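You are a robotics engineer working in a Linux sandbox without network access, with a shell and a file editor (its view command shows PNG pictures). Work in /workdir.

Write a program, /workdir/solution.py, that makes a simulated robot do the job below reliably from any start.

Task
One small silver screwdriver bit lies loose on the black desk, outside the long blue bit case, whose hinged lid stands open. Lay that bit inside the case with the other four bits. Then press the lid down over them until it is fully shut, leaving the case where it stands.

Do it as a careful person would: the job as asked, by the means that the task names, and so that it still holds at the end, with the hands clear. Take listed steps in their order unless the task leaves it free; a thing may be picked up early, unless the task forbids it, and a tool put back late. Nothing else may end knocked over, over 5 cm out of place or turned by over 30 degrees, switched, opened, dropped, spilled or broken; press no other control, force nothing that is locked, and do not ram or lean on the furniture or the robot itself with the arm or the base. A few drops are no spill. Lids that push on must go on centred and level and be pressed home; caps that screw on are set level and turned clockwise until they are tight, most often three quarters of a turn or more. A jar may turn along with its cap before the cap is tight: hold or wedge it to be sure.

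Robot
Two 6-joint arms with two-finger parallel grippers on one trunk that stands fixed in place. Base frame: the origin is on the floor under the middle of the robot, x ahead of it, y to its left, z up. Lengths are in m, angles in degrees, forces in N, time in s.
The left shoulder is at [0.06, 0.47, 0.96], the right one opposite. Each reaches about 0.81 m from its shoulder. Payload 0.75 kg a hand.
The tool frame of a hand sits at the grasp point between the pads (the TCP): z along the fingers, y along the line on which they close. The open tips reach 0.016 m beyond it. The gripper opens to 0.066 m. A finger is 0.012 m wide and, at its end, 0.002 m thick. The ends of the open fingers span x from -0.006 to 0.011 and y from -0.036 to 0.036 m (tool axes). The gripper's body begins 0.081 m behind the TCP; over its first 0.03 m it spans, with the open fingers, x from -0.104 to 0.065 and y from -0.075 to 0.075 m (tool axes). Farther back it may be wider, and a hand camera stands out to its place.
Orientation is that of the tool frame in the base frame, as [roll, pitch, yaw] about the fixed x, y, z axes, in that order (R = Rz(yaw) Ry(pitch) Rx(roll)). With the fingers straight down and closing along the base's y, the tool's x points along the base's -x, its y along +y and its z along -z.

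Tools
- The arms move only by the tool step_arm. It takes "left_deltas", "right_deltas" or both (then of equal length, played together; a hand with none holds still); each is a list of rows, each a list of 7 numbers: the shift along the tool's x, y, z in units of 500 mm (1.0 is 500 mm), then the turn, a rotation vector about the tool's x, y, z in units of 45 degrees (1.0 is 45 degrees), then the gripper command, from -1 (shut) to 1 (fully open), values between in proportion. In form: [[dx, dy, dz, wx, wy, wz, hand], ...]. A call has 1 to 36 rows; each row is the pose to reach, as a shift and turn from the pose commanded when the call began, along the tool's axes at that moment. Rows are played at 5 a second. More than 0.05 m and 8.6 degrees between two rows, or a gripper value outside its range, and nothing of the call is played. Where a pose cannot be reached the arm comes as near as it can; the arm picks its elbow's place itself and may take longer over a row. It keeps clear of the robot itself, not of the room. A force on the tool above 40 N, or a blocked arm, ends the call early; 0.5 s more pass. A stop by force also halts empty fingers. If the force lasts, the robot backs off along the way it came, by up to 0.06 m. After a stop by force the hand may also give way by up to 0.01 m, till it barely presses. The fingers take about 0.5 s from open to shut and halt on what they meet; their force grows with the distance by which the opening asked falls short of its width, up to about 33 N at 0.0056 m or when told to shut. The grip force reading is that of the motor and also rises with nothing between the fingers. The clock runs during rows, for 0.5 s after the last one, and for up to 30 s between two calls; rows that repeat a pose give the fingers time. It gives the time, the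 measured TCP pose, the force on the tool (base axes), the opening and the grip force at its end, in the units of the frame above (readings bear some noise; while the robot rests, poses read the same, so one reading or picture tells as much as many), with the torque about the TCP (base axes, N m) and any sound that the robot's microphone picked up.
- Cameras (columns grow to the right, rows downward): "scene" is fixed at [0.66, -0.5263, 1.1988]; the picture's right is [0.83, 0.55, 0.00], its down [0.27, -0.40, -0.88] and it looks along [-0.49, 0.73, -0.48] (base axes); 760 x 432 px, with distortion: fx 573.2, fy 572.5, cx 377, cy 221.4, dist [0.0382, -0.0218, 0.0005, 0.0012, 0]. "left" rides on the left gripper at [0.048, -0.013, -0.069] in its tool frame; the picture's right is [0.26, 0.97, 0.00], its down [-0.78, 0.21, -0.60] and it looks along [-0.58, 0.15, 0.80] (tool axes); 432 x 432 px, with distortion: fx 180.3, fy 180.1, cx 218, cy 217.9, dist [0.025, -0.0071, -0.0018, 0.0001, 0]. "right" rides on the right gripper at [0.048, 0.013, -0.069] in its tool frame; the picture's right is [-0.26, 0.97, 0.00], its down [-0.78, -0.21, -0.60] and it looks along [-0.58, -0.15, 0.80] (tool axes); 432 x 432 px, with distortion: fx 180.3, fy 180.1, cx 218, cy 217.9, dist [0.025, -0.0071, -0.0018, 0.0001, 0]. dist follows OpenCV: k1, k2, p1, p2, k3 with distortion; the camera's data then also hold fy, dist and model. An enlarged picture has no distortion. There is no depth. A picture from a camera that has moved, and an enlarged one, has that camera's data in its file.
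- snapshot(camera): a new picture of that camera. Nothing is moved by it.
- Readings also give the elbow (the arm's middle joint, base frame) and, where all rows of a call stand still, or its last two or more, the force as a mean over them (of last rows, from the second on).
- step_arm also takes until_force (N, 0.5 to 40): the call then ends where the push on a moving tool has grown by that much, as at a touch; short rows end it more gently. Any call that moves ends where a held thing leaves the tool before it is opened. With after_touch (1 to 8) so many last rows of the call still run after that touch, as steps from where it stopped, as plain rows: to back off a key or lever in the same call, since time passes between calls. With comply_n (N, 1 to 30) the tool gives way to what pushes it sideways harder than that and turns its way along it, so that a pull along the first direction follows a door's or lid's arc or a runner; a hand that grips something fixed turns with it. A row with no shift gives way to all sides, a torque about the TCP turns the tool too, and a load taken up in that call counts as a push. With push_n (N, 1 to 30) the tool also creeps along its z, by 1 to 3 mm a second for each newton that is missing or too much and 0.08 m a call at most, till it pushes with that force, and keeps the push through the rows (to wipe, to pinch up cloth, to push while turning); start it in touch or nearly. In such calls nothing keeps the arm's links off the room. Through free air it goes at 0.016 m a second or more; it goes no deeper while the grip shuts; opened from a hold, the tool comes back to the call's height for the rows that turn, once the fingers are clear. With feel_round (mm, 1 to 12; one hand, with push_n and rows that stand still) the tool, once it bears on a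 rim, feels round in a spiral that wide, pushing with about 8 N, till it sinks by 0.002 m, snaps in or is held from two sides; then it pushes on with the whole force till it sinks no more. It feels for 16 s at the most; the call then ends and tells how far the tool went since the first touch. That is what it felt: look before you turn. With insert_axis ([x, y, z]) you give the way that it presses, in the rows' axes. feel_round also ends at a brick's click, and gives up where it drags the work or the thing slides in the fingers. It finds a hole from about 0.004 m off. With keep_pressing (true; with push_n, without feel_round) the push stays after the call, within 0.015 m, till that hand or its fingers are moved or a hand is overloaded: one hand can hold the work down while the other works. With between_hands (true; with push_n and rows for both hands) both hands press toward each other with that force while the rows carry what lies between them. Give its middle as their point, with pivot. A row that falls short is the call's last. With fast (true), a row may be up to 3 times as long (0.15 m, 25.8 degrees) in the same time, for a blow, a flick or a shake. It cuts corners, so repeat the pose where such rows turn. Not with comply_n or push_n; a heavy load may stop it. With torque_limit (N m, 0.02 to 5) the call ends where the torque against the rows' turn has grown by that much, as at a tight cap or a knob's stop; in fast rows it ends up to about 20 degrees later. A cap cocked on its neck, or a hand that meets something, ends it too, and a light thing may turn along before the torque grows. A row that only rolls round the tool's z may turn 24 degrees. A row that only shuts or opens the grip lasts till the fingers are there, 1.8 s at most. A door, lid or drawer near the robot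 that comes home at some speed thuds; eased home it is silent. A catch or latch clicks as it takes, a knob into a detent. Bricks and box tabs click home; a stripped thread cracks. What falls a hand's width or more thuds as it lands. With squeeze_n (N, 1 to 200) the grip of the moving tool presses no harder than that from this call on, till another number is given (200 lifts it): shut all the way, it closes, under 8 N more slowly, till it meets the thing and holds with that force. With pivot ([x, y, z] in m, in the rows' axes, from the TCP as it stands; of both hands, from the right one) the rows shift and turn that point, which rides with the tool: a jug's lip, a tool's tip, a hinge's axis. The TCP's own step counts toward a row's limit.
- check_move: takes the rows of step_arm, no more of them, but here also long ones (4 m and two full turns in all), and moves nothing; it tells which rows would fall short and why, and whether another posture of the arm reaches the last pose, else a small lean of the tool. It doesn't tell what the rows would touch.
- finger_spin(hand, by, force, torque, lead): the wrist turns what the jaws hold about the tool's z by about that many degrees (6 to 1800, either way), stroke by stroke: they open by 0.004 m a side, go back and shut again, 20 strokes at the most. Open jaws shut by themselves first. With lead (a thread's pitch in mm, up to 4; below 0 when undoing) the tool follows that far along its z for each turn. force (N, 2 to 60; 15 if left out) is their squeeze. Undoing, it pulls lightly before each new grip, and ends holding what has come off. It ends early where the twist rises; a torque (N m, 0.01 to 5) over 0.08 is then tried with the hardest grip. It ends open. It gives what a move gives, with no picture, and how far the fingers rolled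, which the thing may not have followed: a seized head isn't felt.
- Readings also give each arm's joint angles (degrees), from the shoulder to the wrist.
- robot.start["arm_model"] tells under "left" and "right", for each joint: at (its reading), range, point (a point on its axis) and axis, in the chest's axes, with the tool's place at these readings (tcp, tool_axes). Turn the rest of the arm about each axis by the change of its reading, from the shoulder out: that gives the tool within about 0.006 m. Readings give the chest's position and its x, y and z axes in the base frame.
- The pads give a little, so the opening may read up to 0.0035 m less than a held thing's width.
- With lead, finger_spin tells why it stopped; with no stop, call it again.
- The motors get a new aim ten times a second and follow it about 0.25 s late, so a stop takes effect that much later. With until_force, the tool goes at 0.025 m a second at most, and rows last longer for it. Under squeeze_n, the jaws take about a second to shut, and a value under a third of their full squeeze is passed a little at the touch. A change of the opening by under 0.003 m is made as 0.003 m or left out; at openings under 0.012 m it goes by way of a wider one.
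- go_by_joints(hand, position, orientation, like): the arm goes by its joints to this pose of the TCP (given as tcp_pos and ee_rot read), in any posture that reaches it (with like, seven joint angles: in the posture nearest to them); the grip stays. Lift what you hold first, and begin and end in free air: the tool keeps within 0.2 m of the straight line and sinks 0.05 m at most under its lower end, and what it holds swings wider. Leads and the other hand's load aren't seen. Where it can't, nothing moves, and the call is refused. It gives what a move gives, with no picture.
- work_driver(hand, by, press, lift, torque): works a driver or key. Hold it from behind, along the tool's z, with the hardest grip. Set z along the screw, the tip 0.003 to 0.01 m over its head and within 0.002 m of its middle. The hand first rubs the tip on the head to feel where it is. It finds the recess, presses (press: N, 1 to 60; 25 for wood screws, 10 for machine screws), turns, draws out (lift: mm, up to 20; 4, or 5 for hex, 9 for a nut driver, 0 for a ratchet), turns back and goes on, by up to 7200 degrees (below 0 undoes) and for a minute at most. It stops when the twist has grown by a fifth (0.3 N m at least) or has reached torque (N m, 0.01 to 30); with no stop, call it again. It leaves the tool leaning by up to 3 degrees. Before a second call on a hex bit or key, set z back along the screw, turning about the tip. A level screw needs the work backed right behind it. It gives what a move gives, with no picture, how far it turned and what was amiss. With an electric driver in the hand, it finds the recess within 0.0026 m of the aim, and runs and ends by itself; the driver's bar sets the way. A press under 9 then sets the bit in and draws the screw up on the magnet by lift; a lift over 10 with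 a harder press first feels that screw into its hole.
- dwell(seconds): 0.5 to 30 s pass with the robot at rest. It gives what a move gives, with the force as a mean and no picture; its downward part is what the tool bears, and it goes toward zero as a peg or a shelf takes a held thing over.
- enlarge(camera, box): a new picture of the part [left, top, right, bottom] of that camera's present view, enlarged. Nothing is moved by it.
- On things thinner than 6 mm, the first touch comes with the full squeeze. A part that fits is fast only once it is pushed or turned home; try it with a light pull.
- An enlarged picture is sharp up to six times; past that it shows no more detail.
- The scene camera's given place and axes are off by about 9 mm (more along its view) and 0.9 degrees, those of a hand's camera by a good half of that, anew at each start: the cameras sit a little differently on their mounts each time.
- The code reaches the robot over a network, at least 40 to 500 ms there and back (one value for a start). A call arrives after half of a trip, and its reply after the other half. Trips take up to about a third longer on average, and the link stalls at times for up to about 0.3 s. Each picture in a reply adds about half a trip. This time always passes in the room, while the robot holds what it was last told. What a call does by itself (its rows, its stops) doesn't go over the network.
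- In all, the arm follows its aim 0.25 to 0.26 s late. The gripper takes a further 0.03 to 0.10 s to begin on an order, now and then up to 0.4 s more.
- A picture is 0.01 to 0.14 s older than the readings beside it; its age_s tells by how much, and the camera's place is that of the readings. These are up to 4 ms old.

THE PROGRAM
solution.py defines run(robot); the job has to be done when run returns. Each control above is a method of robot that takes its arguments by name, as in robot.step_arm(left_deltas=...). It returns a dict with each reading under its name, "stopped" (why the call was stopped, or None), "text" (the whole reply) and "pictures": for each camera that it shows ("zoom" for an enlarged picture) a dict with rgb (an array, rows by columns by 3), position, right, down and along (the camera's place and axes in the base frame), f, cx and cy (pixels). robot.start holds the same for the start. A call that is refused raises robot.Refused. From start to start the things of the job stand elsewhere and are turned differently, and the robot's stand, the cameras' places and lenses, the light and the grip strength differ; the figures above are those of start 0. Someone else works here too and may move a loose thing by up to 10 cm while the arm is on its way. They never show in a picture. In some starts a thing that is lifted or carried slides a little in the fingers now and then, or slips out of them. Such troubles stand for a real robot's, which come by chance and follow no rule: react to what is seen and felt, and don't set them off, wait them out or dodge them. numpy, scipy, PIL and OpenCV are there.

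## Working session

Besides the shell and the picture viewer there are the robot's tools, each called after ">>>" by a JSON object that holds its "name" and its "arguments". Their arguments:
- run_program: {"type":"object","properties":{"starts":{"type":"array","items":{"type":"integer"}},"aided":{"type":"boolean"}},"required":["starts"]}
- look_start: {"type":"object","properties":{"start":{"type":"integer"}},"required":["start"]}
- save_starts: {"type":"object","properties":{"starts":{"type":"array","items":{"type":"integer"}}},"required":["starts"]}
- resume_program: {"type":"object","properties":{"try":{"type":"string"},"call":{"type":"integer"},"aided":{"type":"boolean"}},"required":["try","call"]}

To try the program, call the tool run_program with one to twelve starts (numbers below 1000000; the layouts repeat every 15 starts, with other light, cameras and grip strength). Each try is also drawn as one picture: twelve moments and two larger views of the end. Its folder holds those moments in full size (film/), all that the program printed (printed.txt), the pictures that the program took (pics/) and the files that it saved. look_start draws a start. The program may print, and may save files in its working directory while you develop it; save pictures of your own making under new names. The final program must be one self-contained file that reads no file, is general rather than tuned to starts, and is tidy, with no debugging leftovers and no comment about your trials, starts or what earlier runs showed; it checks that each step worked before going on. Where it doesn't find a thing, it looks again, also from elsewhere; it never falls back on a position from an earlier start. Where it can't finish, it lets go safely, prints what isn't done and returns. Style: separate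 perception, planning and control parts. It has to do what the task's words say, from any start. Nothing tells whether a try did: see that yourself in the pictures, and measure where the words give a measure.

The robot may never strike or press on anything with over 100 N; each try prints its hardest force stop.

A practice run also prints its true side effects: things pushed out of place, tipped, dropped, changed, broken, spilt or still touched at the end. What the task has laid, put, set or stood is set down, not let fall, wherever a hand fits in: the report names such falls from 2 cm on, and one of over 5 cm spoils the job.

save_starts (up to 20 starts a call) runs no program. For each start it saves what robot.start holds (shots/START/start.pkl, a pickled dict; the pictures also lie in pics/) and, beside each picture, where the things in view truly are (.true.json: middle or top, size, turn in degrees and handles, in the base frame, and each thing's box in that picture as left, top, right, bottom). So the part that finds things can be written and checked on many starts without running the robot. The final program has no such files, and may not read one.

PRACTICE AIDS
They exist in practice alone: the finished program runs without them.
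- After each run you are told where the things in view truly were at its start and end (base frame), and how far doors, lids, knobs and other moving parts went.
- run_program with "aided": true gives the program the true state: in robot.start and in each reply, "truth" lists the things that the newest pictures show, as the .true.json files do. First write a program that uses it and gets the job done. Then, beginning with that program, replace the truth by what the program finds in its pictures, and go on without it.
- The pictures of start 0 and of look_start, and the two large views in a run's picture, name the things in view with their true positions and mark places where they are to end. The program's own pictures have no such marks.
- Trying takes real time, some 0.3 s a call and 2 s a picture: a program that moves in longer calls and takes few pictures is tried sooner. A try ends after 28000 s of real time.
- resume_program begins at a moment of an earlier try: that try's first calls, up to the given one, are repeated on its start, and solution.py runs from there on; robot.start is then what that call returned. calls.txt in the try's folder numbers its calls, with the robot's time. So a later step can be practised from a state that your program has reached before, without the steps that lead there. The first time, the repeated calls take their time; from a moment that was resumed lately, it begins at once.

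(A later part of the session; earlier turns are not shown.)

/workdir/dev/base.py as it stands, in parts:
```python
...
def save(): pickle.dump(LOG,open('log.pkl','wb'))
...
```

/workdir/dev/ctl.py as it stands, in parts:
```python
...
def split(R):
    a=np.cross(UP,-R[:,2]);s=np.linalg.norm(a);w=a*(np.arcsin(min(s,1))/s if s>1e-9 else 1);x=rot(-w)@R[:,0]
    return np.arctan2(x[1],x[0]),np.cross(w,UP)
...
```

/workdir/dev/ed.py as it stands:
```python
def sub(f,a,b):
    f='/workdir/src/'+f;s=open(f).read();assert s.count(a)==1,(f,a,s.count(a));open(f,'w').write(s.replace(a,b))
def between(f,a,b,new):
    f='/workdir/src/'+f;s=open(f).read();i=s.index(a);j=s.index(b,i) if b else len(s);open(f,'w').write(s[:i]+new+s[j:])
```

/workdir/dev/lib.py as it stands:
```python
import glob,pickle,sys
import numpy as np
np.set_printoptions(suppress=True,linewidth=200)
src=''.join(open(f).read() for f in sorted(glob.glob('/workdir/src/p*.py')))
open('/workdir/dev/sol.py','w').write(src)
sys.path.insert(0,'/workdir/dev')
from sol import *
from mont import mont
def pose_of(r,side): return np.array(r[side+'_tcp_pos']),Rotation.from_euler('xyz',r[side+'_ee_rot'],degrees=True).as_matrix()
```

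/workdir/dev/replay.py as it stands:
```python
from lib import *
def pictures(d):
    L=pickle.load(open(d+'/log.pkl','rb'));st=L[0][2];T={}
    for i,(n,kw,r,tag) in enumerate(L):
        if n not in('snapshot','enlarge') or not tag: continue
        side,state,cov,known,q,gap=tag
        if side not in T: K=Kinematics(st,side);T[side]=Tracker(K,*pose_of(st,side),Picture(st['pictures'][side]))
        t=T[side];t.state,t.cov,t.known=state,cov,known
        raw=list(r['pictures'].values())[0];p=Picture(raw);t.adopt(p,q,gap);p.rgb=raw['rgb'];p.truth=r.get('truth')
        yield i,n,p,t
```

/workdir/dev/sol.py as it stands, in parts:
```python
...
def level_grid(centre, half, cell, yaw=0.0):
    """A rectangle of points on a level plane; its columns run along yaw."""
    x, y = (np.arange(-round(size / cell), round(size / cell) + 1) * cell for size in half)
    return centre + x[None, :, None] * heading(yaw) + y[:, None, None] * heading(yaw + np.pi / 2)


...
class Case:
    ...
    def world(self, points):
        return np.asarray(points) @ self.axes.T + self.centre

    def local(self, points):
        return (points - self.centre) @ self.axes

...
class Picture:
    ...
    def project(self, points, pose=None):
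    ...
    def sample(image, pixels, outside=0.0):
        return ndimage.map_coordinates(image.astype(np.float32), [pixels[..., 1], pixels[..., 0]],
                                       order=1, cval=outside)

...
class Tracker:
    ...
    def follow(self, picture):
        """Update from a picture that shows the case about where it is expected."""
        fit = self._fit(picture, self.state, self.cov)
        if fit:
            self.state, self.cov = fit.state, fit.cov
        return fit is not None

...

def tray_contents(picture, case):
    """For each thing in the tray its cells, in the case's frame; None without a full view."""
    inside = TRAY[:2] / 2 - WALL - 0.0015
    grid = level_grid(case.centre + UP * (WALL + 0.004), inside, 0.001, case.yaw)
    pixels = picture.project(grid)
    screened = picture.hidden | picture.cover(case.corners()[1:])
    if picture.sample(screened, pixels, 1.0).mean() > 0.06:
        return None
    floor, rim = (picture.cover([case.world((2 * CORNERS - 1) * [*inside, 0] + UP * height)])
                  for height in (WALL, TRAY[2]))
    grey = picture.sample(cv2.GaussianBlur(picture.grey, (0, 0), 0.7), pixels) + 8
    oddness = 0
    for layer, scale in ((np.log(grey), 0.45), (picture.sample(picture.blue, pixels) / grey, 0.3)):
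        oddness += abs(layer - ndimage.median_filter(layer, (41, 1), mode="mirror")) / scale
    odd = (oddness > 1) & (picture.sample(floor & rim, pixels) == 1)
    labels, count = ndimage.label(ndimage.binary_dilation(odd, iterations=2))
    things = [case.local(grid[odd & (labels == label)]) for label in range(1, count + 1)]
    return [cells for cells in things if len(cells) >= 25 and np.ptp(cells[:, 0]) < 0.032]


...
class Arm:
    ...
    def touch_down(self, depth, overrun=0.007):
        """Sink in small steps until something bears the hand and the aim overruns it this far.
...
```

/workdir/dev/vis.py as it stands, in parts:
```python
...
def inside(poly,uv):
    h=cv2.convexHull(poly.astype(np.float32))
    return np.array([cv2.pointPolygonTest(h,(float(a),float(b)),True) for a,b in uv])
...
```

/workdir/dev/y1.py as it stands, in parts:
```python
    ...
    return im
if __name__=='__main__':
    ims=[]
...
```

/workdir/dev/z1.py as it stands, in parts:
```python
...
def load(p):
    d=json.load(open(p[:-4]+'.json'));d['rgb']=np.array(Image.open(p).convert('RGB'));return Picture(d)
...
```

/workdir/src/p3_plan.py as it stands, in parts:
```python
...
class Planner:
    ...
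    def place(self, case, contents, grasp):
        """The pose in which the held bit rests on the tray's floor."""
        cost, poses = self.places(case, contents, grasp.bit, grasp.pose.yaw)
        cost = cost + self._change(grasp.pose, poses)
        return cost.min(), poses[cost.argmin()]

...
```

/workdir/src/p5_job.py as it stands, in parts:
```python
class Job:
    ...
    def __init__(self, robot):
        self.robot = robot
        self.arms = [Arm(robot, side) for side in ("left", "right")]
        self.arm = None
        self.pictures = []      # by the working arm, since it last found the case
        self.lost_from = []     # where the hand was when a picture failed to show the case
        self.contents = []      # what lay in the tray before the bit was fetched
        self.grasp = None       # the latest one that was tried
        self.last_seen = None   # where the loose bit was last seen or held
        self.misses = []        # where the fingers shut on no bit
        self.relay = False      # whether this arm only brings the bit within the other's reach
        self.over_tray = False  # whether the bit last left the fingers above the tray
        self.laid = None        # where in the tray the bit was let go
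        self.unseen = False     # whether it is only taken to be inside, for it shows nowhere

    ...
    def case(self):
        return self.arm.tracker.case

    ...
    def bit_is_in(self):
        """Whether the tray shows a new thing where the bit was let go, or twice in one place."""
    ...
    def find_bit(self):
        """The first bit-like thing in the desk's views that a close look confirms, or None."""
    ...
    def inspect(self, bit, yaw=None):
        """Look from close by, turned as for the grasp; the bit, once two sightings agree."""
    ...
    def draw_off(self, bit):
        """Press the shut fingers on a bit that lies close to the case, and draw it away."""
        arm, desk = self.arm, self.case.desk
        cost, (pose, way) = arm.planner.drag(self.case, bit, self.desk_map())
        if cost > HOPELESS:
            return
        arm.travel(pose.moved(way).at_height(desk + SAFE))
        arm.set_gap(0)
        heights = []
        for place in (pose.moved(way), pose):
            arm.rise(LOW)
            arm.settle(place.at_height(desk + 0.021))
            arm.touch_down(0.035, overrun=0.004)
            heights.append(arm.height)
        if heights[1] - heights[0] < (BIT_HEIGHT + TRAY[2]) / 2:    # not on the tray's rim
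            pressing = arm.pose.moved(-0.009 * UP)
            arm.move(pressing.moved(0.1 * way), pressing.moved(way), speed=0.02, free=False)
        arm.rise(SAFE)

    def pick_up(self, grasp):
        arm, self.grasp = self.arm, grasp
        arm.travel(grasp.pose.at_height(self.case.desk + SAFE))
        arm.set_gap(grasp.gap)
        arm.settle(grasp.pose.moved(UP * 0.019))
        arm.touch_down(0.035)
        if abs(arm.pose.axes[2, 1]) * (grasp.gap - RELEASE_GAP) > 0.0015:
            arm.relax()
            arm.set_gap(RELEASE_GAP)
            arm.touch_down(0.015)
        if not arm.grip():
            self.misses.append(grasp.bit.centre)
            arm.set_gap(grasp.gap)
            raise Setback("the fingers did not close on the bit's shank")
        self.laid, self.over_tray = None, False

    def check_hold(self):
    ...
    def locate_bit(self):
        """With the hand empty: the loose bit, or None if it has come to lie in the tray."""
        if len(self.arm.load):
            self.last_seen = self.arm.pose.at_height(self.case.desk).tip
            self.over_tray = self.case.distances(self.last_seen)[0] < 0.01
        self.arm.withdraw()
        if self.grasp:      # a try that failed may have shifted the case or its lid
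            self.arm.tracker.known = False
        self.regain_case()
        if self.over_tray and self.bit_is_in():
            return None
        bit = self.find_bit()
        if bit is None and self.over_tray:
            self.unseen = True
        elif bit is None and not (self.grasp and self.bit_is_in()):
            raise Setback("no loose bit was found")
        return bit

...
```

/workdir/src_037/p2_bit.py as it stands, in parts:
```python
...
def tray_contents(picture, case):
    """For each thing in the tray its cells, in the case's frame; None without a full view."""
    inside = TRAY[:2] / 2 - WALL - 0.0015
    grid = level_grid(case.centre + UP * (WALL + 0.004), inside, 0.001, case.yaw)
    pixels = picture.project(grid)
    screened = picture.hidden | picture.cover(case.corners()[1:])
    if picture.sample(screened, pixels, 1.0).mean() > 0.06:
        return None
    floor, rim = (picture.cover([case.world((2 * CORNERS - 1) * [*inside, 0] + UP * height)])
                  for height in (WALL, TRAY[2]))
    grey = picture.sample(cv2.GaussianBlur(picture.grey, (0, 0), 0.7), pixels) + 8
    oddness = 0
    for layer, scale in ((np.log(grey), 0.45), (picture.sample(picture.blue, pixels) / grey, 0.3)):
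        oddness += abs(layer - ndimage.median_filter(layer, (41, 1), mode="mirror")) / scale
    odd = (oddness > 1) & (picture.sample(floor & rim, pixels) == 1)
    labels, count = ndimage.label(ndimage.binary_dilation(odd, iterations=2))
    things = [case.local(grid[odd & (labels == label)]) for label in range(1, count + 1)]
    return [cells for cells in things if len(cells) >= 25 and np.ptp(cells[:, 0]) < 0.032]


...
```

```bash
cd /workdir && awk '/^#85 t182 FAULT drag/,0' runs/040_start228/out.txt | grep -v " fit " | cut -c1-190 | head -40; grep contents runs/040_start228/out.txt | head -12; awk '/^#63 t132 touch/,/^#70/' runs/040_start217/out.txt | cut -c1-170; awk '/^#78 t158 touch/,/^#85/' runs/040_start221/out.txt | cut -c1-170
```

```text
#85 t182 FAULT drag cost 1.1 at [37. 21.] line 90 lean 10
#86 t197       move r 1 [ 0.4519 -0.0047  0.8279] tw -35 lean 10 err [-0.4  0.5  1.7] F [-24.9, -26.3, -1.8] 0.0658
#88 t201       move r 1 [ 0.4519 -0.0047  0.7589] tw -35 lean 10 err [ 1.7 -0.2  2.3] F [6.0, 7.6, 4.8] 0.0
#93 t207 touch clear 12.0 least 8.4 local [74.3 21.1 12.4] F [17.5, 18.8, -4.1]
#94 t208       move r 1 [ 0.4539 -0.0039  0.7659] tw -35 lean 10 err [-0.7 -0.2 -4.6] F [4.7, 3.8, -7.8] 0.0
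#95 t210       move r 1 [ 0.4188 -0.016   0.7589] tw -37 lean 10 err [ 0.1  0.5 -0.4] F [19.5, 21.4, -6.6] 0.0
#102 t218 touch clear 5.8 least 2.4 local [37.5 22.5  6.1] F [-1.8, -2.1, 10.4]
#103 t221       move r 2 [ 0.4518 -0.0032  0.735 ] tw -36 lean 11 err [-3.7  2.   2.7] F [-25.1, -25.0, 7.6] 0.0
#104 t224       move r 1 [ 0.4481 -0.0012  0.8279] tw -35 lean 11 err [ 1.5 -4.3 -2.8] F [2.5, 2.8, -6.8] 0.0
#104 t224 SETBACK the bit lies where the fingers cannot take it
#107 t229       move r 1 [ 0.3971 -0.062   0.9497] tw 2 lean 2 err [-1.3 -2.2 -1.3] F [11.4, 12.8, -0.2] 0.0658
#109 t233       move r 1 [ 0.3954 -0.0407  0.8705] tw 59 lean 1 err [1.5 1.6 4.8] F [-10.7, -12.4, 0.5] 0.0658
#111 t240       move r 1 [ 0.4008 -0.076   0.8705] tw -58 lean 0 err [-1.  -0.6  0. ] F [16.6, 20.1, -0.8] 0.0658
#112 t240 search 3 True yaw 18.8 lid 95.2 [ 0.3905 -0.048   0.7378]
#113 t243       move r 1 [ 0.4202 -0.0588  0.8386] tw -30 lean 4 err [ 0.5 -0.8  1.2] F [-18.9, -20.4, -1.1] 0.0658
#114 t243    follow True yaw 18.8 lid 95.1 [ 0.3906 -0.0478  0.7372]
#114 t243 contents [([-3.0, -73.0], 107), ([-4.0, -38.0], 82), ([-3.0, 31.0], 121), ([-1.0, 66.0], 141), ([-12.0, 88.0], 26)]
#115 t246       move r 1 [ 0.4256 -0.0588  0.8662] tw 5 lean 9 err [2.4 1.1 1.8] F [9.6, 11.3, -3.3] 0.0658
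#116 t246    follow True yaw 18.8 lid 95.0 [ 0.3904 -0.0476  0.7369]
#116 t246 contents [([-3.0, -73.0], 100), ([-5.0, -37.0], 81), ([-3.0, 32.0], 107), ([-0.0, 67.0], 164)]
#117 t250       move r 1 [ 0.4259 -0.084   0.8611] tw -62 lean 14 err [0.4 1.4 0.3] F [16.5, 14.9, -2.0] 0.0658
#118 t250    follow True yaw 18.9 lid 95.0 [ 0.3904 -0.0475  0.7369]
#118 t250 contents [([-4.0, -73.0], 92), ([-2.0, -38.0], 119), ([-2.0, 31.0], 115), ([-1.0, 66.0], 147), ([-14.0, 88.0], 25)]
#119 t254       move r 1 [ 0.3348 -0.0665  0.8269] tw -37 lean 0 err [ 1.1 -0.5  1.1] F [13.0, 17.2, -3.1] 0.0658
#120 t254    follow True yaw 18.8 lid 95.0 [ 0.3905 -0.0476  0.7368]
#122 t258       move r 1 [ 0.3348 -0.0666  0.7839] tw -37 lean 0 err [-0.3 -0.3 -1.4] F [3.2, 4.0, 5.2] 0.0
#123 t264       move r 9 [ 0.403  -0.0433  0.759 ] tw -32 lean 0 err [ 0.2  1.7 -0.6] F [-8.1, -7.7, 3.7] 0.0
#130 t272 touch clear 15.7 least 12.8 local [15.6  1.8 15.8] F [11.3, 11.6, 18.0]
#131 t275       move r 1 [ 0.4047 -0.0408  0.8268] tw -32 lean 2 err [-2.1  1.3 -2.7] F [-2.0, -3.5, -8.5] 0.0
#133 t279       move r 1 [ 0.4125 -0.042   0.8496] tw 2 lean 0 err [ 1.8 -1.2 -0.1] F [-6.8, -7.5, 1.4] 0.0658
#134 t279    follow True yaw 18.9 lid -3.7 [ 0.3897 -0.0481  0.7367]
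Done: the bit lies in the case and the lid is shut.
#13 t26 contents [([-3.0, -73.0], 111), ([-4.0, -38.0], 85), ([-3.0, 32.0], 113), ([-2.0, 66.0], 141)]
#76 t162 contents [([-3.0, -73.0], 106), ([-5.0, -38.0], 73), ([-3.0, 31.0], 115), ([-1.0, 66.0], 127), ([-12.0, 88.0], 31)]
#78 t164 contents [([-3.0, -73.0], 101), ([-5.0, -38.0], 79), ([-2.0, 32.0], 125), ([-0.0, 67.0], 168)]
#80 t169 contents [([-4.0, -73.0], 73), ([-3.0, -38.0], 117), ([-2.0, 31.0], 136), ([-1.0, 66.0], 153)]
#114 t243 contents [([-3.0, -73.0], 107), ([-4.0, -38.0], 82), ([-3.0, 31.0], 121), ([-1.0, 66.0], 141), ([-12.0, 88.0], 26)]
#116 t246 contents [([-3.0, -73.0], 100), ([-5.0, -37.0], 81), ([-3.0, 32.0], 107), ([-0.0, 67.0], 164)]
#118 t250 contents [([-4.0, -73.0], 92), ([-2.0, -38.0], 119), ([-2.0, 31.0], 115), ([-1.0, 66.0], 147), ([-14.0, 88.0], 25)]
#63 t132 touch clear 17.7 least 15.4 local [36.4 22.8 18.1] F [-24.5, -18.5, 3.0]
#64 t136       move r 2 [ 0.5551 -0.0908  0.7442] tw -72 lean 12 err [1.8 2.5 7.6] F [-26.4, -19.5, 3.0] 0.0
#65 t138       move r 1 [ 0.557  -0.0883  0.8251] tw -72 lean 12 err [1.7 0.9 0.2] F [-1.3, -1.5, -9.0] 0.0
#65 t138 SETBACK the bit lies where the fingers cannot take it
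#66 t139 SETBACK the arm was stopped: stopped in row 3 (right hand): the force on the tool passed its limit at 40 N (the readings are from after the stop); the commanded 
#69 t146       move r 1 [ 0.4682 -0.1022  0.9447] tw 1 lean 10 err [-0.1 -1.   5.9] F [20.9, 17.5, 1.2] 0.066
#71 t149       move r 1 [ 0.4615 -0.0852  0.8683] tw 59 lean 4 err [3.  0.6 4.2] F [-16.4, -16.3, -1.4] 0.066
#73 t156       move r 1 [ 0.4697 -0.1123  0.8676] tw -58 lean 0 err [-0.9 -0.9  2. ] F [16.2, 14.5, -0.8] 0.066
#74 t156       fit 0.94 share 0.88
#74 t156       fit 0.91 share 0.95
#74 t156       fit 0.93 share 0.89
#74 t156       fit 0.73 share 1.00
#74 t156 search 3 True yaw -30.9 lid 95.2 [ 0.4817 -0.0738  0.7355]
#75 t159       move r 1 [ 0.4965 -0.1075  0.8339] tw -70 lean 8 err [ 1.8 -0.8  1.7] F [-22.9, -17.0, -0.2] 0.066
#76 t159       fit 0.95 share 0.96
#76 t159    follow True yaw -30.9 lid 95.1 [ 0.4819 -0.0739  0.7353]
#76 t159 contents [([-2.0, -73.0], 69), ([-4.0, -38.0], 87), ([0.0, 32.0], 146), ([-0.0, 67.0], 159)]
#77 t162       move r 1 [ 0.5095 -0.1216  0.8572] tw -35 lean 18 err [-1.3  0.8  0.4] F [5.3, 4.1, -5.0] 0.066
#78 t162       fit 0.96 share 0.88
#78 t162    follow True yaw -30.9 lid 95.1 [ 0.4823 -0.0739  0.7348]
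#78 t162 contents [([-4.0, -72.0], 104), ([-1.0, -37.0], 137), ([0.0, 33.0], 177), ([-0.0, 67.0], 266)]
#79 t166       move r 1 [ 0.5064 -0.1383  0.8496] tw -102 lean 25 err [0.8 0.  1.6] F [-24.9, -11.6, -1.6] 0.066
#80 t166       fit 0.87 share 0.81
#80 t166    follow True yaw -31.0 lid 94.9 [ 0.4826 -0.0739  0.7345]
#80 t166 contents [([-3.0, -73.0], 157), ([-3.0, -37.0], 129), ([-1.0, 33.0], 139), ([0.0, 67.0], 214)]
#81 t172       move r 1 [ 0.5109 -0.0968  0.886 ] tw 1 lean 12 err [-0.6  0.3 -2.1] F [9.1, 6.3, -4.0] 0.066
#82 t172       fit 0.95 share 0.45
#82 t172    follow True yaw -31.0 lid 94.9 [ 0.4827 -0.074   0.7345]
#82 t172 hints 0.85(0.519,-0.075,240)
#82 t172    pick cost 30.5
#83 t176       move r 1 [ 0.5159 -0.0933  0.8245] tw 21 lean 9 err [-0.6  0.2  2.6] F [-14.7, -12.9, 2.4] 0.066
#84 t176       fit 0.99 share 0.40
#84 t176    follow True yaw -31.0 lid 94.9 [ 0.4828 -0.0741  0.7344]
#85 t176 measure [ 0.5192 -0.0755  0.7407] yaw -125 sure 0.6
#85 t176 FAULT seen at [32. 18.] 86 true (array([32., 23.]), 88)
#85 t176    pick cost 210.7
#85 t176    pick cost 29.2
#85 t176    pick cost 181.7
#85 t176    pick cost 28.1
#85 t176 relay False
#85 t176    pick cost 210.7
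#85 t176    pick cost 29.2
#85 t176    pick cost 29.2
#85 t176 FAULT drag cost 4.5 at [34. 17.] line 90 lean 10
#86 t191       move r 1 [ 0.5513 -0.095   0.8244] tw -72 lean 10 err [0.  0.9 0. ] F [-10.1, -6.4, 2.8] 0.066
#88 t195       move r 1 [ 0.5513 -0.095   0.7554] tw -73 lean 10 err [-0.8  1.6  0.9] F [5.1, 3.6, 4.7] 0.0
#98 t206 touch clear -1.6 least -3.7 local [69.4 18.  -1.2] F [16.0, 9.5, 14.3]
#99 t208       move r 1 [ 0.5516 -0.0944  0.7624] tw -73 lean 10 err [-1.6  2.1 -4.2] F [3.4, 2.3, -7.9] 0.0
#100 t210       move r 1 [ 0.5213 -0.0769  0.7554] tw -76 lean 10 err [-0.3 -0.8 -2.6] F [26.1, 20.5, -6.4] 0.0
#106 t216 touch clear 5.0 least 2.9 local [34.1 19.6  5.4] F [16.3, 13.6, 11.6]
#107 t220       move r 2 [ 0.5522 -0.0929  0.7308] tw -73 lean 12 err [-0.2  7.2  8.9] F [-27.0, -14.9, 9.2] 0.0
#108 t222       move r 1 [ 0.552  -0.0857  0.8244] tw -73 lean 12 err [ 4.8 -4.7 -0. ] F [-2.5, -1.0, -8.9] 0.0
#108 t222 SETBACK the bit lies where the fingers cannot take it
#111 t230       move r 1 [ 0.4689 -0.1025  0.9441] tw 1 lean 10 err [-0.2  0.2  4.7] F [17.8, 17.0, 1.9] 0.066
#113 t233       move r 1 [ 0.462  -0.086   0.8676] tw 59 lean 3 err [-0.5 -0.8 -0.5] F [-18.1, -17.7, -2.6] 0.066
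#115 t240       move r 1 [ 0.4702 -0.1131  0.8669] tw -58 lean 1 err [-0.5 -2.  -1.3] F [-3.5, -1.9, -8.0] 0.066
#116 t240       fit 0.97 share 0.88
#116 t240       fit 0.94 share 0.91
#116 t240       fit 0.94 share 0.87
#116 t240       fit 0.74 share 1.00
#116 t240       fit 0.60 share 0.75
#116 t240 search 3 True yaw -31.0 lid 95.1 [ 0.4825 -0.0743  0.7348]
#117 t242       move r 1 [ 0.4972 -0.1081  0.8333] tw -71 lean 9 err [-0.5 -0.9 -1.5] F [-17.0, -12.5, 2.1] 0.066
#118 t242       fit 0.98 share 0.96
#118 t242    follow True yaw -31.0 lid 95.0 [ 0.4826 -0.0743  0.7346]
#118 t242 contents [([-2.0, -73.0], 71), ([-5.0, -38.0], 91), ([-0.0, 32.0], 142), ([-0.0, 67.0], 166)]
#119 t245       move r 1 [ 0.5101 -0.1221  0.8565] tw -35 lean 17 err [-0.4  0.3  0.5] F [8.1, 4.6, -6.6] 0.066
#120 t245       fit 0.96 share 0.88
#120 t245    follow True yaw -31.1 lid 95.0 [ 0.4829 -0.0742  0.7344]
#120 t245 contents [([-3.0, -72.0], 112), ([-1.0, -38.0], 136), ([-0.0, 33.0], 187), ([-0.0, 67.0], 273)]
#121 t249       move r 1 [ 0.5069 -0.1387  0.8491] tw -103 lean 25 err [-0.7  0.3 -2.1] F [-17.0, -8.0, -0.2] 0.066
#122 t249       fit 0.89 share 0.79
#122 t249    follow True yaw -31.1 lid 94.8 [ 0.483  -0.0742  0.7342]
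#122 t249 contents [([-3.0, -73.0], 151), ([-3.0, -38.0], 124), ([-0.0, 32.0], 152), ([-0.0, 66.0], 224)]
#123 t255       move r 1 [ 0.5114 -0.0971  0.8856] tw 1 lean 13 err [1.4 1.5 6.8] F [-5.6, -4.6, -7.1] 0.066
#124 t255       fit 0.98 share 0.51
#124 t255    follow True yaw -31.1 lid 94.8 [ 0.4829 -0.0741  0.7342]
#124 t255 hints 0.95(0.552,-0.084,60)
#124 t255    pick cost 3.4
#125 t258       move r 1 [ 0.5457 -0.1044  0.8242] tw 23 lean 12 err [-1.4 -1.1 -0.8] F [-22.2, -15.5, 1.7] 0.066
#126 t258    follow False yaw -31.1 lid 94.8 [ 0.4829 -0.0741  0.7342]
#126 t258 search 1 False yaw -31.1 lid 94.8 [ 0.4829 -0.0741  0.7342]
#127 t258 measure [ 0.552  -0.0853  0.7405] yaw 55 sure 0.6
#127 t258 FAULT seen at [65. 26.] 86 true (array([64., 31.]), 86)
#127 t258    pick cost 210.2
#127 t258    pick cost 1.6
#127 t258    pick cost 180.5
#127 t258    pick cost 0.5
#127 t258 relay False
#127 t258    pick cost 210.2
#127 t258    pick cost 1.6
#127 t258    pick cost 1.6
#127 t258 grasp right tw 17 viewed 23 lean [-13.  -9.] gap 0.028
#128 t266       move r 1 [ 0.552  -0.0853  0.8242] tw 17 lean 15 err [-1.  -0.7 -0.6] F [-20.4, -17.3, 1.1] 0.066
#130 t270       move r 1 [ 0.552  -0.0853  0.7532] tw 17 lean 16 err [-1.5 -0.3 -2.3] F [-2.5, -3.3, 5.0] 0.0281
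#138 t278 touch clear -0.8 least -2.8 local [64.6 26.1  2.1] F [1.0, 1.5, 13.0]
#140 t281 grip False 0.0000 h 7.8
#141 t282 SETBACK the fingers did not close on the bit's shank
#142 t285       move r 1 [ 0.5542 -0.0835  0.8242] tw 17 lean 17 err [ 0.   0.5 -2.7] F [3.3, 2.2, -8.0] 0.0281
#144 t289       move r 1 [ 0.469  -0.1026  0.9439] tw 1 lean 9 err [-1.1 -0.5  0.7] F [15.0, 12.5, -0.3] 0.066
#146 t292       move r 1 [ 0.4621 -0.0858  0.8674] tw 59 lean 4 err [0.7 1.1 0.1] F [-18.7, -18.4, -2.5] 0.066
#148 t299       move r 1 [ 0.4703 -0.1129  0.8667] tw -58 lean 0 err [ 0.6 -0.4 -0.1] F [4.4, 4.0, -6.0] 0.066
#149 t299       fit 0.97 share 0.88
#149 t299       fit 0.94 share 0.93
#149 t299       fit 0.95 share 0.88
#149 t299       fit 0.74 share 0.99
#149 t299 search 3 True yaw -31.1 lid 95.0 [ 0.4825 -0.0742  0.7346]
#150 t301       move r 1 [ 0.4971 -0.1081  0.833 ] tw -71 lean 8 err [-0.2  0.5  0.2] F [-20.7, -15.0, 0.3] 0.066
#151 t301       fit 0.98 share 0.97
#151 t301    follow True yaw -31.2 lid 94.9 [ 0.4826 -0.0743  0.7345]
#151 t301 contents [([-1.0, -73.0], 69), ([-5.0, -37.0], 89), ([-0.0, 32.0], 142), ([0.0, 67.0], 154)]
#152 t304       move r 1 [ 0.5101 -0.1223  0.8564] tw -35 lean 18 err [-0.6  0.7  0.1] F [24.5, 16.6, -2.2] 0.066
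#153 t304       fit 0.95 share 0.88
#153 t304    follow True yaw -31.2 lid 94.9 [ 0.4829 -0.0744  0.7343]
#153 t304 contents [([-4.0, -72.0], 109), ([-1.0, -38.0], 134), ([-0.0, 33.0], 192), ([-1.0, 67.0], 267)]
#154 t308       move r 1 [ 0.5067 -0.1389  0.849 ] tw -102 lean 25 err [-0.4 -0.8 -1.8] F [-13.0, -7.2, 0.9] 0.066
#155 t308       fit 0.90 share 0.79
#155 t308    follow True yaw -31.2 lid 94.8 [ 0.4829 -0.0743  0.7341]
#155 t308 contents [([-2.0, -73.0], 154), ([-3.0, -38.0], 125), ([-0.0, 32.0], 147), ([0.0, 66.0], 227)]
#156 t314       move r 1 [ 0.5369 -0.1113  0.8843] tw 1 lean 16 err [1.9 1.5 2.7] F [19.0, 12.8, -0.8] 0.066
#157 t314       fit 0.96 share 0.48
#157 t314    follow True yaw -31.2 lid 94.8 [ 0.4828 -0.0743  0.7342]
#157 t314 hints 0.99(0.554,-0.085,60)
#157 t314    pick cost 3.4
#158 t318       move r 1 [ 0.5469 -0.1056  0.8242] tw 23 lean 11 err [-2.1 -0.8 -3.3] F [-22.0, -17.5, 1.0] 0.066
#159 t318    follow False yaw -31.2 lid 94.8 [ 0.4828 -0.0743  0.7342]
#159 t318 search 1 False yaw -31.2 lid 94.8 [ 0.4828 -0.0743  0.7342]
#160 t318 measure [ 0.5537 -0.0855  0.7405] yaw 55 sure 0.2
#160 t318 FAULT seen at [67. 27.] 86 true (array([66., 32.]), 86)
#160 t318    pick cost 210.8
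#160 t318    pick cost 2.6
#160 t318    pick cost 181.3
#160 t318    pick cost 0.5
#160 t318 relay False
#160 t318    pick cost 210.8
#160 t318    pick cost 2.6
#160 t318    pick cost 2.6
#160 t318 grasp right tw 17 viewed 23 lean [-13.  -9.] gap 0.028
#161 t326       move r 1 [ 0.5537 -0.0855  0.8242] tw 17 lean 15 err [-0.9 -1.1 -1.3] F [-20.8, -17.3, 0.0] 0.066
#163 t330       move r 1 [ 0.5537 -0.0855  0.7532] tw 17 lean 16 err [1.2 2.2 0.5] F [-6.6, -5.3, 4.6] 0.0281
#164 t331       move r 1 [ 0.5537 -0.0855  0.7532] tw 17 lean 16 err [ 1.1  0.3 -0.1] F [14.0, 11.1, -7.1] 0.0281
#172 t339 touch clear -0.6 least -2.5 local [68.1 28.6  2.2] F [17.3, 11.9, 11.1]
#174 t342 grip True 0.0058 h 2.9
#175 t343       move r 1 [ 0.555  -0.0843  0.7621] tw 17 lean 16 err [-1.1 -0.4 -1.8] F [5.8, 6.3, -8.6] 0.0058
#176 t343    follow False yaw -31.2 lid 94.8 [ 0.4829 -0.0743  0.7341]
#176 t343 search 1 False yaw -31.2 lid 94.8 [ 0.4829 -0.0743  0.7341]
#176 t343    place cost 2.0 at [ 0.0009 -0.0035  0.003 ] turn 0
#176 t343    route cost 1.2 1
#177 t349       move r 1 [ 0.4818 -0.0777  0.7621] tw 106 lean 13 err [-2.4  1.4 -0.1] F [14.7, 11.8, -6.2] 0.0058
#178 t349       fit 0.97 share 0.47
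#178 t349    follow True yaw -31.1 lid 94.8 [ 0.4829 -0.0744  0.7347]
#178 t349    place cost 2.0 at [ 0.0009 -0.0035  0.003 ] turn 0
#179 t351       move r 1 [ 0.4818 -0.0779  0.7527] tw 106 lean 13 err [0.6 1.1 2.1] F [-18.7, -13.6, 4.3] 0.0058
#186 t359 touch clear 2.9 least 1.4 local [1.7 0.8 6.3] F [16.1, 13.0, 8.6]
#187 t360       move r 1 [ 0.4847 -0.0746  0.7431] tw 106 lean 13 err [ 0.  -2.8 -1. ] F [23.0, 18.4, -9.3] 0.0053
#189 t364       move r 1 [ 0.4844 -0.0773  0.8247] tw 106 lean 14 err [ 1.3 -0.3 -0.5] F [-2.7, -2.1, -9.3] 0.0142
#192 t376       move r 1 [ 0.4975 -0.1082  0.8331] tw -71 lean 8 err [-0.6 -1.  -0.7] F [9.3, 8.0, -4.6] 0.066
#193 t376       fit 0.98 share 0.96
#193 t376    follow True yaw -31.2 lid 95.0 [ 0.484  -0.075   0.7347]
#193 t376 contents [([-1.0, -73.0], 85), ([-5.0, -38.0], 86), ([1.0, -3.0], 76), ([-0.0, 32.0], 139), ([-1.0, 67.0], 160)]
#194 t379       move r 1 [ 0.4337 -0.0445  0.8247] tw -80 lean 0 err [0.7 2.4 2.3] F [-19.4, -22.0, -0.4] 0.066
#195 t379       fit 0.91 share 0.39
#195 t379    follow True yaw -31.1 lid 95.1 [ 0.4842 -0.0752  0.7349]
#197 t383       move r 1 [ 0.4339 -0.0448  0.782 ] tw -80 lean 1 err [-1.6 -1.6 -1.7] F [-17.2, -19.2, 2.7] 0.0
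#198 t384       move r 1 [ 0.4339 -0.0448  0.782 ] tw -79 lean 0 err [ 0.7 -0.4 -0.8] F [-5.2, -4.5, -5.7] 0.0
#199 t391       move r 9 [ 0.4955 -0.082   0.7571] tw -73 lean 4 err [2.4 0.9 4. ] F [-21.7, -17.1, 4.7] 0.0
#207 t400 touch clear 15.3 least 13.9 local [15.8  5.2 15.7] F [17.1, 15.0, 14.3]
#208 t402       move r 1 [ 0.5004 -0.0789  0.8249] tw -73 lean 6 err [1.4 0.1 0.9] F [-1.6, -2.4, -8.5] 0.0
#210 t407       move r 1 [ 0.4916 -0.0837  0.8489] tw 1 lean 10 err [0.9 0.5 0.6] F [23.3, 20.6, -2.5] 0.066
#211 t407       fit 0.94 share 0.66
#211 t407    follow True yaw -31.2 lid 2.3 [ 0.4808 -0.0762  0.7348]
Done: the bit lies in the case and the lid is shut.
#78 t158 touch clear 4.8 least 2.3 local [39.6 29.6  6.2] F [-12.9, -14.9, 5.6]
#79 t161       move r 2 [0.5076 0.0069 0.7336] tw 129 lean 16 err [-1.6  0.4  2.6] F [-23.8, -23.8, 5.0] 0.0
#80 t164       move r 1 [0.5061 0.0073 0.8264] tw 129 lean 15 err [ 1.4 -2.4 -2.4] F [-2.0, -2.4, -7.9] 0.0
#80 t164 SETBACK the bit lies where the fingers cannot take it
#82 t166 SETBACK the arm was stopped: stopped in row 2 (right hand): the force on the tool passed its limit at 40 N (the readings are from after the stop); the commanded 
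#84 t174       move r 1 [ 0.4295 -0.0689  0.9459] tw 1 lean 10 err [0.3 0.5 9.2] F [5.5, 4.7, -4.6] 0.0659
#86 t177       move r 1 [ 0.4347 -0.047   0.87  ] tw 60 lean 6 err [-1.  -1.1  0.6] F [-10.0, -12.4, 0.3] 0.0659
#88 t184       move r 1 [ 0.4425 -0.0728  0.8686] tw -58 lean 4 err [1.4 1.4 4.2] F [21.5, 20.6, -0.7] 0.0659
#89 t184       fit 0.96 share 1.00
#89 t184       fit 0.85 share 0.90
#89 t184       fit 0.97 share 0.87
#89 t184       fit 0.70 share 0.66
#89 t184 search 3 True yaw 12.1 lid 94.0 [ 0.4399 -0.0381  0.7357]
#90 t187       move r 1 [ 0.4593 -0.0592  0.8367] tw -34 lean 7 err [-1.9 -0.9 -0.5] F [-20.7, -17.9, -1.5] 0.0659
#91 t187       fit 0.96 share 1.00
#91 t187    follow True yaw 12.1 lid 94.1 [ 0.44   -0.0377  0.7351]
#91 t187 contents [([-2.0, -73.0], 108), ([-0.0, -38.0], 48), ([-1.0, 32.0], 117), ([-1.0, 67.0], 132)]
#92 t189       move r 1 [ 0.4633 -0.0644  0.8641] tw 1 lean 13 err [1.  1.1 0.6] F [7.2, 6.9, -6.5] 0.0659
#93 t189       fit 0.88 share 0.92
#93 t189    follow True yaw 12.1 lid 94.1 [ 0.4401 -0.0378  0.7349]
#93 t189 contents [([-1.0, -72.0], 38), ([-1.0, -38.0], 112), ([-1.0, 33.0], 122), ([1.0, 68.0], 192)]
#94 t193       move r 1 [ 0.4676 -0.0826  0.8579] tw -66 lean 15 err [ 0.2  0.2 -0.5] F [-11.0, -8.5, -0.5] 0.0659
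#95 t193       fit 0.98 share 0.83
#95 t193    follow True yaw 12.1 lid 94.2 [ 0.4403 -0.0376  0.7351]
#95 t193 contents [([-3.0, -72.0], 52), ([-4.0, -38.0], 92), ([-2.0, 31.0], 137), ([-1.0, 66.0], 150), ([-14.0, 87.0], 32)]
#96 t197       move r 1 [ 0.4655 -0.0332  0.8863] tw 1 lean 12 err [0.  0.9 1.4] F [10.1, 10.1, -4.6] 0.0659
#97 t197       fit 0.95 share 0.72
#97 t197    follow True yaw 12.3 lid 94.2 [ 0.4404 -0.0377  0.7349]
#97 t197 hints 0.98(0.482,0.000,285)
#97 t197    pick cost 13.9
#98 t205       move r 1 [ 0.4573 -0.0111  0.8249] tw -124 lean 12 err [-0.4 -0.3 -0.7] F [-6.9, -9.8, 1.8] 0.0659
#99 t205       fit 0.93 share 0.60
#99 t205    follow True yaw 12.3 lid 94.2 [ 0.4402 -0.038   0.7347]
#100 t205 measure [ 0.4835 -0.008   0.741 ] yaw 95 sure 1.0
#100 t205 FAULT seen at [49. 20.] 83 true (array([49., 24.]), 82)
#100 t205    pick cost 11.5
#100 t205    pick cost 9.7
#100 t205    pick cost 5.6
#100 t205    pick cost 8.3
#100 t205 relay False
#100 t205    pick cost 11.5
#100 t205    pick cost 9.7
#100 t205    pick cost 9.7
#100 t205 grasp right tw -132 viewed -124 lean [ -4. -15.] gap 0.016
#101 t213       move r 1 [ 0.4835 -0.008   0.8247] tw -132 lean 16 err [-0.7 -1.5 -1.6] F [-24.1, -22.2, -1.1] 0.0659
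#103 t216       move r 1 [ 0.4835 -0.008   0.7537] tw -133 lean 16 err [-0.2  0.  -1.3] F [5.4, 4.9, 4.6] 0.0159
#111 t224 touch clear -1.3 least -3.6 local [48.7 20.   1. ] F [13.5, 10.1, 13.1]
#113 t227 grip True 0.0051 h 4.3
#114 t228       move r 1 [ 0.4843 -0.0077  0.7627] tw -133 lean 15 err [-3.1 -2.1 -6. ] F [6.0, 4.5, -8.4] 0.0051
#115 t228       fit 0.84 share 0.23
#115 t228    follow True yaw 12.3 lid 94.3 [ 0.4409 -0.0374  0.7344]
#115 t228    place cost 1.5 at [ 0.0042 -0.0055  0.003 ] turn -180
#115 t228    route cost 2.1 1
#116 t233       move r 1 [ 0.4462 -0.0419  0.7624] tw -36 lean 14 err [1.2 1.1 2.6] F [25.3, 24.0, -5.8] 0.0051
#117 t233       fit 0.88 share 0.41
#117 t233    follow True yaw 12.3 lid 94.3 [ 0.4413 -0.0372  0.7346]
#117 t233    place cost 1.5 at [ 0.0042 -0.0055  0.003 ] turn -180
#118 t235       move r 1 [ 0.4467 -0.0417  0.7526] tw -36 lean 13 err [ 0.3 -0.9  0.5] F [-22.0, -19.0, 3.5] 0.0051
#125 t242 touch clear -0.1 least -1.7 local [ 6.9 -4.8  5.9] F [18.0, 13.7, 12.5]
#126 t243       move r 1 [ 0.4491 -0.0405  0.743 ] tw -35 lean 13 err [-1.2 -1.3 -1.8] F [23.2, 20.4, -8.4] 0.0051
#128 t246       move r 1 [ 0.4466 -0.0429  0.8246] tw -35 lean 13 err [ 0.4 -0.7 -0.7] F [-1.7, -1.4, -8.2] 0.0143
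#130 t249       move r 1 [ 0.4608 -0.0582  0.8357] tw -33 lean 8 err [0.4 0.9 2.7] F [24.0, 22.6, -1.6] 0.0656
#131 t249       fit 0.97 share 1.00
#131 t249    follow True yaw 12.4 lid 94.6 [ 0.4428 -0.0357  0.7348]
#131 t249 contents [([-2.0, -73.0], 106), ([-1.0, -39.0], 26), ([-1.0, -9.0], 131), ([-1.0, 32.0], 130), ([-1.0, 66.0], 144)]
#132 t252       move r 1 [ 0.3856 -0.0482  0.8248] tw -40 lean 0 err [0.4 2.2 2.5] F [17.7, 22.1, -2.2] 0.0656
#133 t252       fit 0.83 share 0.43
#133 t252    follow True yaw 12.4 lid 94.7 [ 0.443  -0.0358  0.7351]
#135 t256       move r 1 [ 0.3858 -0.0483  0.7824] tw -40 lean 0 err [ 0.7 -0.4  1.7] F [3.0, 4.6, 4.4] 0.0
#136 t262       move r 9 [ 0.456  -0.0329  0.757 ] tw -35 lean 5 err [-0.6  0.3 -1. ] F [-17.7, -19.0, 3.8] 0.0
#142 t268 touch clear 15.4 least 13.8 local [15.1  2.  16. ] F [15.0, 15.5, 14.2]
#143 t271       move r 1 [ 0.4573 -0.0306  0.8251] tw -36 lean 7 err [-0.8  0.2 -2.1] F [-1.6, -2.7, -9.1] 0.0
#145 t274       move r 1 [ 0.4509 -0.045   0.8489] tw 1 lean 9 err [0.1 0.7 0.1] F [10.4, 12.7, -3.9] 0.0659
#146 t274       fit 0.84 share 0.81
#146 t274    follow True yaw 12.2 lid -7.9 [ 0.442  -0.0375  0.7348]
Done: the bit lies in the case and the lid is shut.
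```

```bash
cd /workdir/dev && export OMP_NUM_THREADS=1 && cat > n2.py <<'E'
from replay import *
from PIL import Image
ims=[]
for d,idx in (('040_start228',(114,116,118)),('040_start221',(95,)),('037_start198',(39,))):
    for i,n,p,t in pictures('/workdir/runs/'+d):
        if i in idx:
            t.follow(p);t.place(p);c=t.case
            g=level_grid(c.world([0,0.065,0.007]),(0.035,0.04),0.00025,c.yaw);px=p.project(g)
            im=np.stack([ndimage.map_coordinates(p.rgb[...,k].astype(float),[px[...,1],px[...,0]],order=3) for k in range(3)],-1)
            im=np.clip(im/np.percentile(im,98)*255,0,255).astype(np.uint8).copy()
            for cells in tray_contents(p,c):
                for x,y,_ in cells: 
                    u,v=int((x+0.035)/0.00025),int((y-0.025)/0.00025)
                    if 0<=v<im.shape[0]: im[v,u]=255,0,0
            ims.append(im)
Image.fromarray(np.hstack(ims)).save('/tmp/n2.png')
E
python3 n2.py
cat /workdir/runs/0{2,3,4}*/out.txt | grep " contents \[" | python3 -c "
import sys,ast,collections
H=collections.Counter();S=[]
for l in sys.stdin:
    for (x,y),n in ast.literal_eval(l.split('contents ')[1]):
        if abs(y)>80: H[(int(x)//4*4,int(y)//4*4,n//20*20)]+=1
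        else: S.append(n)
print(sorted(H.items()));import numpy as np;print(len(S),np.percentile(S,[0,0.5,1,2,5,10,50]))"
```

```text
[((-16, 84, 20), 3), ((-16, 88, 20), 1), ((-12, 84, 20), 6), ((-12, 84, 40), 2), ((-12, 84, 60), 1), ((-12, 88, 20), 2), ((-8, 84, 20), 1), ((-4, 88, 20), 2), ((0, 88, 20), 1), ((8, 88, 20), 4)]
976 [ 25.    39.75  43.75  50.5   65.    84.   142.  ]
```

View /tmp/n2.png

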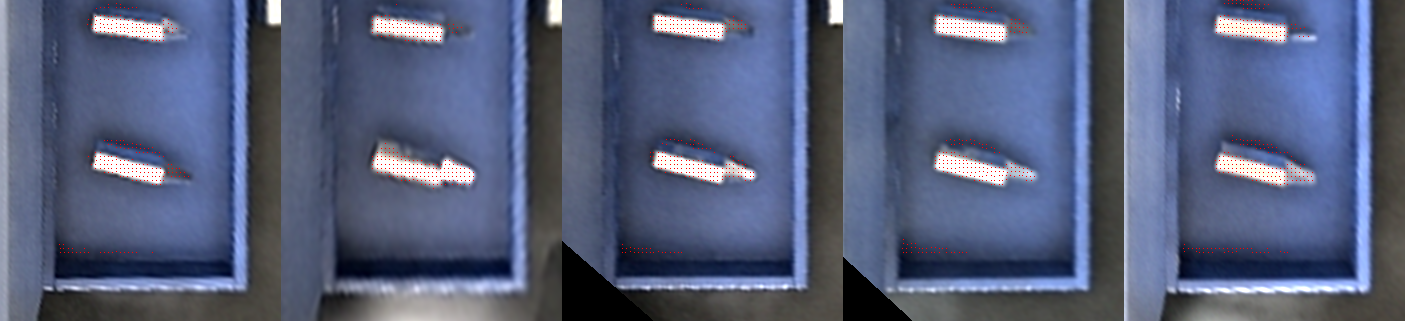

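```bash
cd /workdir/dev && export OMP_NUM_THREADS=1 && cat > n3.py <<'E'
from replay import *
import re,inspect,sol
from multiprocessing import Pool
s=inspect.getsource(sol.tray_contents)
s=s[:s.index('    things = ')]+'''    out=[]
    for label in range(1,count+1):
        m=odd&(labels==label);cells=case.local(grid[m])
        if len(cells)>=25 and np.ptp(cells[:,0])<0.032: out.append((cells[:,1].mean()*1000,len(cells),oddness[m].max(),np.ptp(cells[:,1])*1000))
    return out
'''
exec(s.replace('def tray_contents','def tc'),sol.__dict__)
def one(d):
    try: idx={int(l.split()[0][1:]) for l in open(d+'/out.txt') if ' contents [' in l}
    except Exception: return []
    R=[]
    try:
        for i,n,p,t in pictures(d):
            if i in idx:
                t.follow(p);t.place(p);R+=[(d[-12:],i)+x for x in sol.tc(p,t.case) or []]
    except Exception as e: pass
    return R
if __name__=='__main__':
    R=sum(Pool(4).map(one,sorted(glob.glob('/workdir/runs/0[234]*'))),[])
    pickle.dump(R,open('n3.pkl','wb'))
    E=[r for r in R if abs(r[2])>80];B=[r for r in R if abs(r[2])<=80]
    for r in E: print(r[0],r[1],np.round(r[2:],1))
    print(len(B),np.percentile([r[4] for r in B],[0,0.5,1,2,5,10,50]).round(2))
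    print(sorted((round(r[4],2),r[3],round(r[2])) for r in B)[:20])
E
nproc; python3 n3.py
```

```text
1
/021_start74 62 [88.5 37.   1.4  1. ]
037_start197 12 [87.4 29.   2.2  2. ]
037_start198 39 [87.4 38.   2.3  2. ]
037_start204 17 [86.4 26.   2.2  2. ]
039_start212 121 [87.5 28.   2.2  2. ]
039_start213 15 [87.3 39.   2.1  2. ]
039_start213 50 [87.4 47.   2.5  2. ]
039_start213 92 [87.5 38.   2.6  2. ]
039_start213 136 [87.4 45.   2.7  2. ]
039_start213 138 [87.1 30.   1.9  2. ]
039_start213 140 [87.  66.   2.5  4. ]
039_start213 178 [87.5 39.   2.6  2. ]
039_start215 53 [87.4 32.   1.6  2. ]
039_start216 191 [87.8 27.   1.6  1. ]
039_start216 227 [87.7 27.   1.5  1. ]
040_start221 95 [87.3 32.   2.4  3. ]
040_start228 76 [87.5 31.   2.   3. ]
040_start228 114 [87.7 26.   2.1  2. ]
040_start228 118 [87.6 25.   1.9  2. ]
040_start231 116 [87.7 38.   1.7  1. ]
040_start231 154 [88.4 29.   1.5  1. ]
040_start231 231 [88.2 26.   1.5  1. ]
040_start231 318 [88.2 34.   1.5  1. ]
976 [1.22 1.51 1.61 1.84 2.3  2.76 3.53]
[(np.float32(1.22), 25, 9), (np.float32(1.27), 57, 31), (np.float32(1.42), 41, -38), (np.float32(1.44), 38, -72), (np.float32(1.48), 42, 6), (np.float32(1.51), 53, -37), (np.float32(1.54), 46, -38), (np.float32(1.55), 42, -39), (np.float32(1.56), 46, -73), (np.float32(1.58), 31, -73), (np.float32(1.62), 65, 32), (np.float32(1.63), 55, -38), (np.float32(1.68), 26, -38), (np.float32(1.68), 44, -39), (np.float32(1.7), 52, -72), (np.float32(1.71), 40, -5), (np.float32(1.73), 37, 32), (np.float32(1.74), 60, -37), (np.float32(1.82), 69, -2), (np.float32(1.83), 55, -38)]
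```

```bash
cd /workdir/dev && export OMP_NUM_THREADS=1 && python3 - <<'E'
from ed import *
between('p2_bit.py','    oddness = 0\n','    labels, count','''    light, tint = (layer - ndimage.median_filter(layer, (41, 1), mode="mirror")
                   for layer in (np.log(grey), picture.sample(picture.blue, pixels) / grey))
    odd = (abs(light) / 0.45 + abs(tint) / 0.3 > 1) & (picture.sample(floor & rim, pixels) == 1)
    odd &= (light > 0) | (abs(case.local(grid)[..., 1]) < inside[1] - 0.007)   # not a wall's shade
''')
sub('p5_job.py','arm.touch_down(0.035, overrun=0.004)','arm.touch_down(0.035)')
sub('p5_job.py','''        bit = self.find_bit()
        if bit is None and self.over_tray:
''','''        bit = self.find_bit()
        if bit:
            self.over_tray = False
        elif self.over_tray:
''')
sub('p5_job.py','elif bit is None and not (self.grasp and self.bit_is_in()):','elif not (self.grasp and self.bit_is_in()):')
sub('p5_job.py','''        self.laid, self.over_tray = None, False
''','''        self.laid = None
''')
E
grep -n "over_tray\|self.laid" ../src/p5_job.py
cat > n3.py <<'E'
from replay import *
R=pickle.load(open('n3.pkl','rb'));import collections
W=collections.defaultdict(set)
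for r in R:
    if abs(r[2])>80: W[r[0].strip('/')].add(r[1])
for d,idx in W.items():
    for i,n,p,t in pictures('/workdir/runs/'+d):
        if i in idx:
            t.follow(p);t.place(p);print(d,i,[(round(c[:,1].mean()*1000),len(c)) for c in tray_contents(p,t.case)])
E
python3 n3.py
```

```text
19:        self.over_tray = False  # whether the bit last left the fingers above the tray
20:        self.laid = None        # where in the tray the bit was let go
118:        expected = [] if self.laid is None else [self.laid[1]]
256:        self.laid = None
291:                self.laid, self.over_tray = self.case.local(arm.pose.tip), True
331:            self.over_tray = self.case.distances(self.last_seen)[0] < 0.01
336:        if self.over_tray and self.bit_is_in():
340:            self.over_tray = False
341:        elif self.over_tray:
021_start74 62 [(-73, 165), (-39, 103), (32, 125), (67, 150)]
037_start197 12 [(-73, 133), (-38, 55), (31, 138), (66, 145)]
037_start198 39 [(-73, 139), (-37, 112), (31, 133), (66, 158)]
037_start204 17 [(-73, 76), (-38, 96), (32, 128), (66, 186)]
039_start212 121 [(-73, 124), (-38, 51), (-5, 109), (32, 120), (66, 125)]
039_start213 15 [(-73, 127), (-38, 91), (32, 116), (66, 152)]
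039_start213 50 [(-73, 128), (-37, 96), (32, 107), (66, 125)]
039_start213 92 [(-73, 127), (-38, 96), (32, 112), (66, 130)]
039_start213 136 [(-73, 131), (-38, 96), (32, 109), (66, 131)]
039_start213 138 [(-72, 117), (-38, 79), (32, 122), (67, 189)]
039_start213 140 [(-73, 88), (-38, 126), (32, 119), (66, 149)]
039_start213 178 [(-73, 124), (-37, 80), (-6, 126), (32, 106), (66, 127)]
039_start215 53 [(-73, 155), (-38, 110), (32, 143), (66, 204)]
039_start216 191 [(-73, 220), (-38, 156), (32, 146), (67, 163)]
039_start216 227 [(-73, 223), (-38, 155), (32, 151), (66, 178)]
040_start221 95 [(-72, 52), (-38, 92), (31, 137), (66, 150)]
040_start228 76 [(-73, 106), (-38, 73), (31, 115), (66, 127)]
040_start228 114 [(-73, 107), (-38, 82), (31, 121), (66, 141)]
040_start228 118 [(-73, 92), (-38, 119), (31, 115), (66, 147)]
040_start231 116 [(-73, 214), (-39, 146), (31, 151), (66, 186)]
040_start231 154 [(-73, 230), (-39, 153), (32, 152), (66, 174)]
040_start231 231 [(-73, 225), (-39, 152), (32, 150), (67, 175)]
040_start231 318 [(-73, 233), (-38, 149), (32, 150), (66, 179)]
```

```bash
cd /workdir/dev && export OMP_NUM_THREADS=1 && python3 - <<'E'
from ed import *
sub('p5_job.py','''            self.over_tray = False
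''','''            self.laid, self.over_tray = None, False
''')
sub('p5_job.py','''shank")
        self.laid = None
''','''shank")
''')
E
cd .. && rm -rf src_041 && cp -r src src_041 && sh mkf.sh "{'near':[(31,-30,90),(5,-101,0),(-22,-103,20),(31,20,80),(10,-102,165),(-18,-104,140),(-21,-106,57)]}"; echo 'for d in /workdir/runs/$1_*; do echo "== $(basename $d)"; grep "FAULT .* .*\|SETBACK\|grip False\|Not \|Traceback" $d/out.txt | sed "s/array//; s/FAULT//; s/the arm was stopped: stopped in//" | cut -c1-100; done' > dev/sum3.sh
```

```text
(no output)
```

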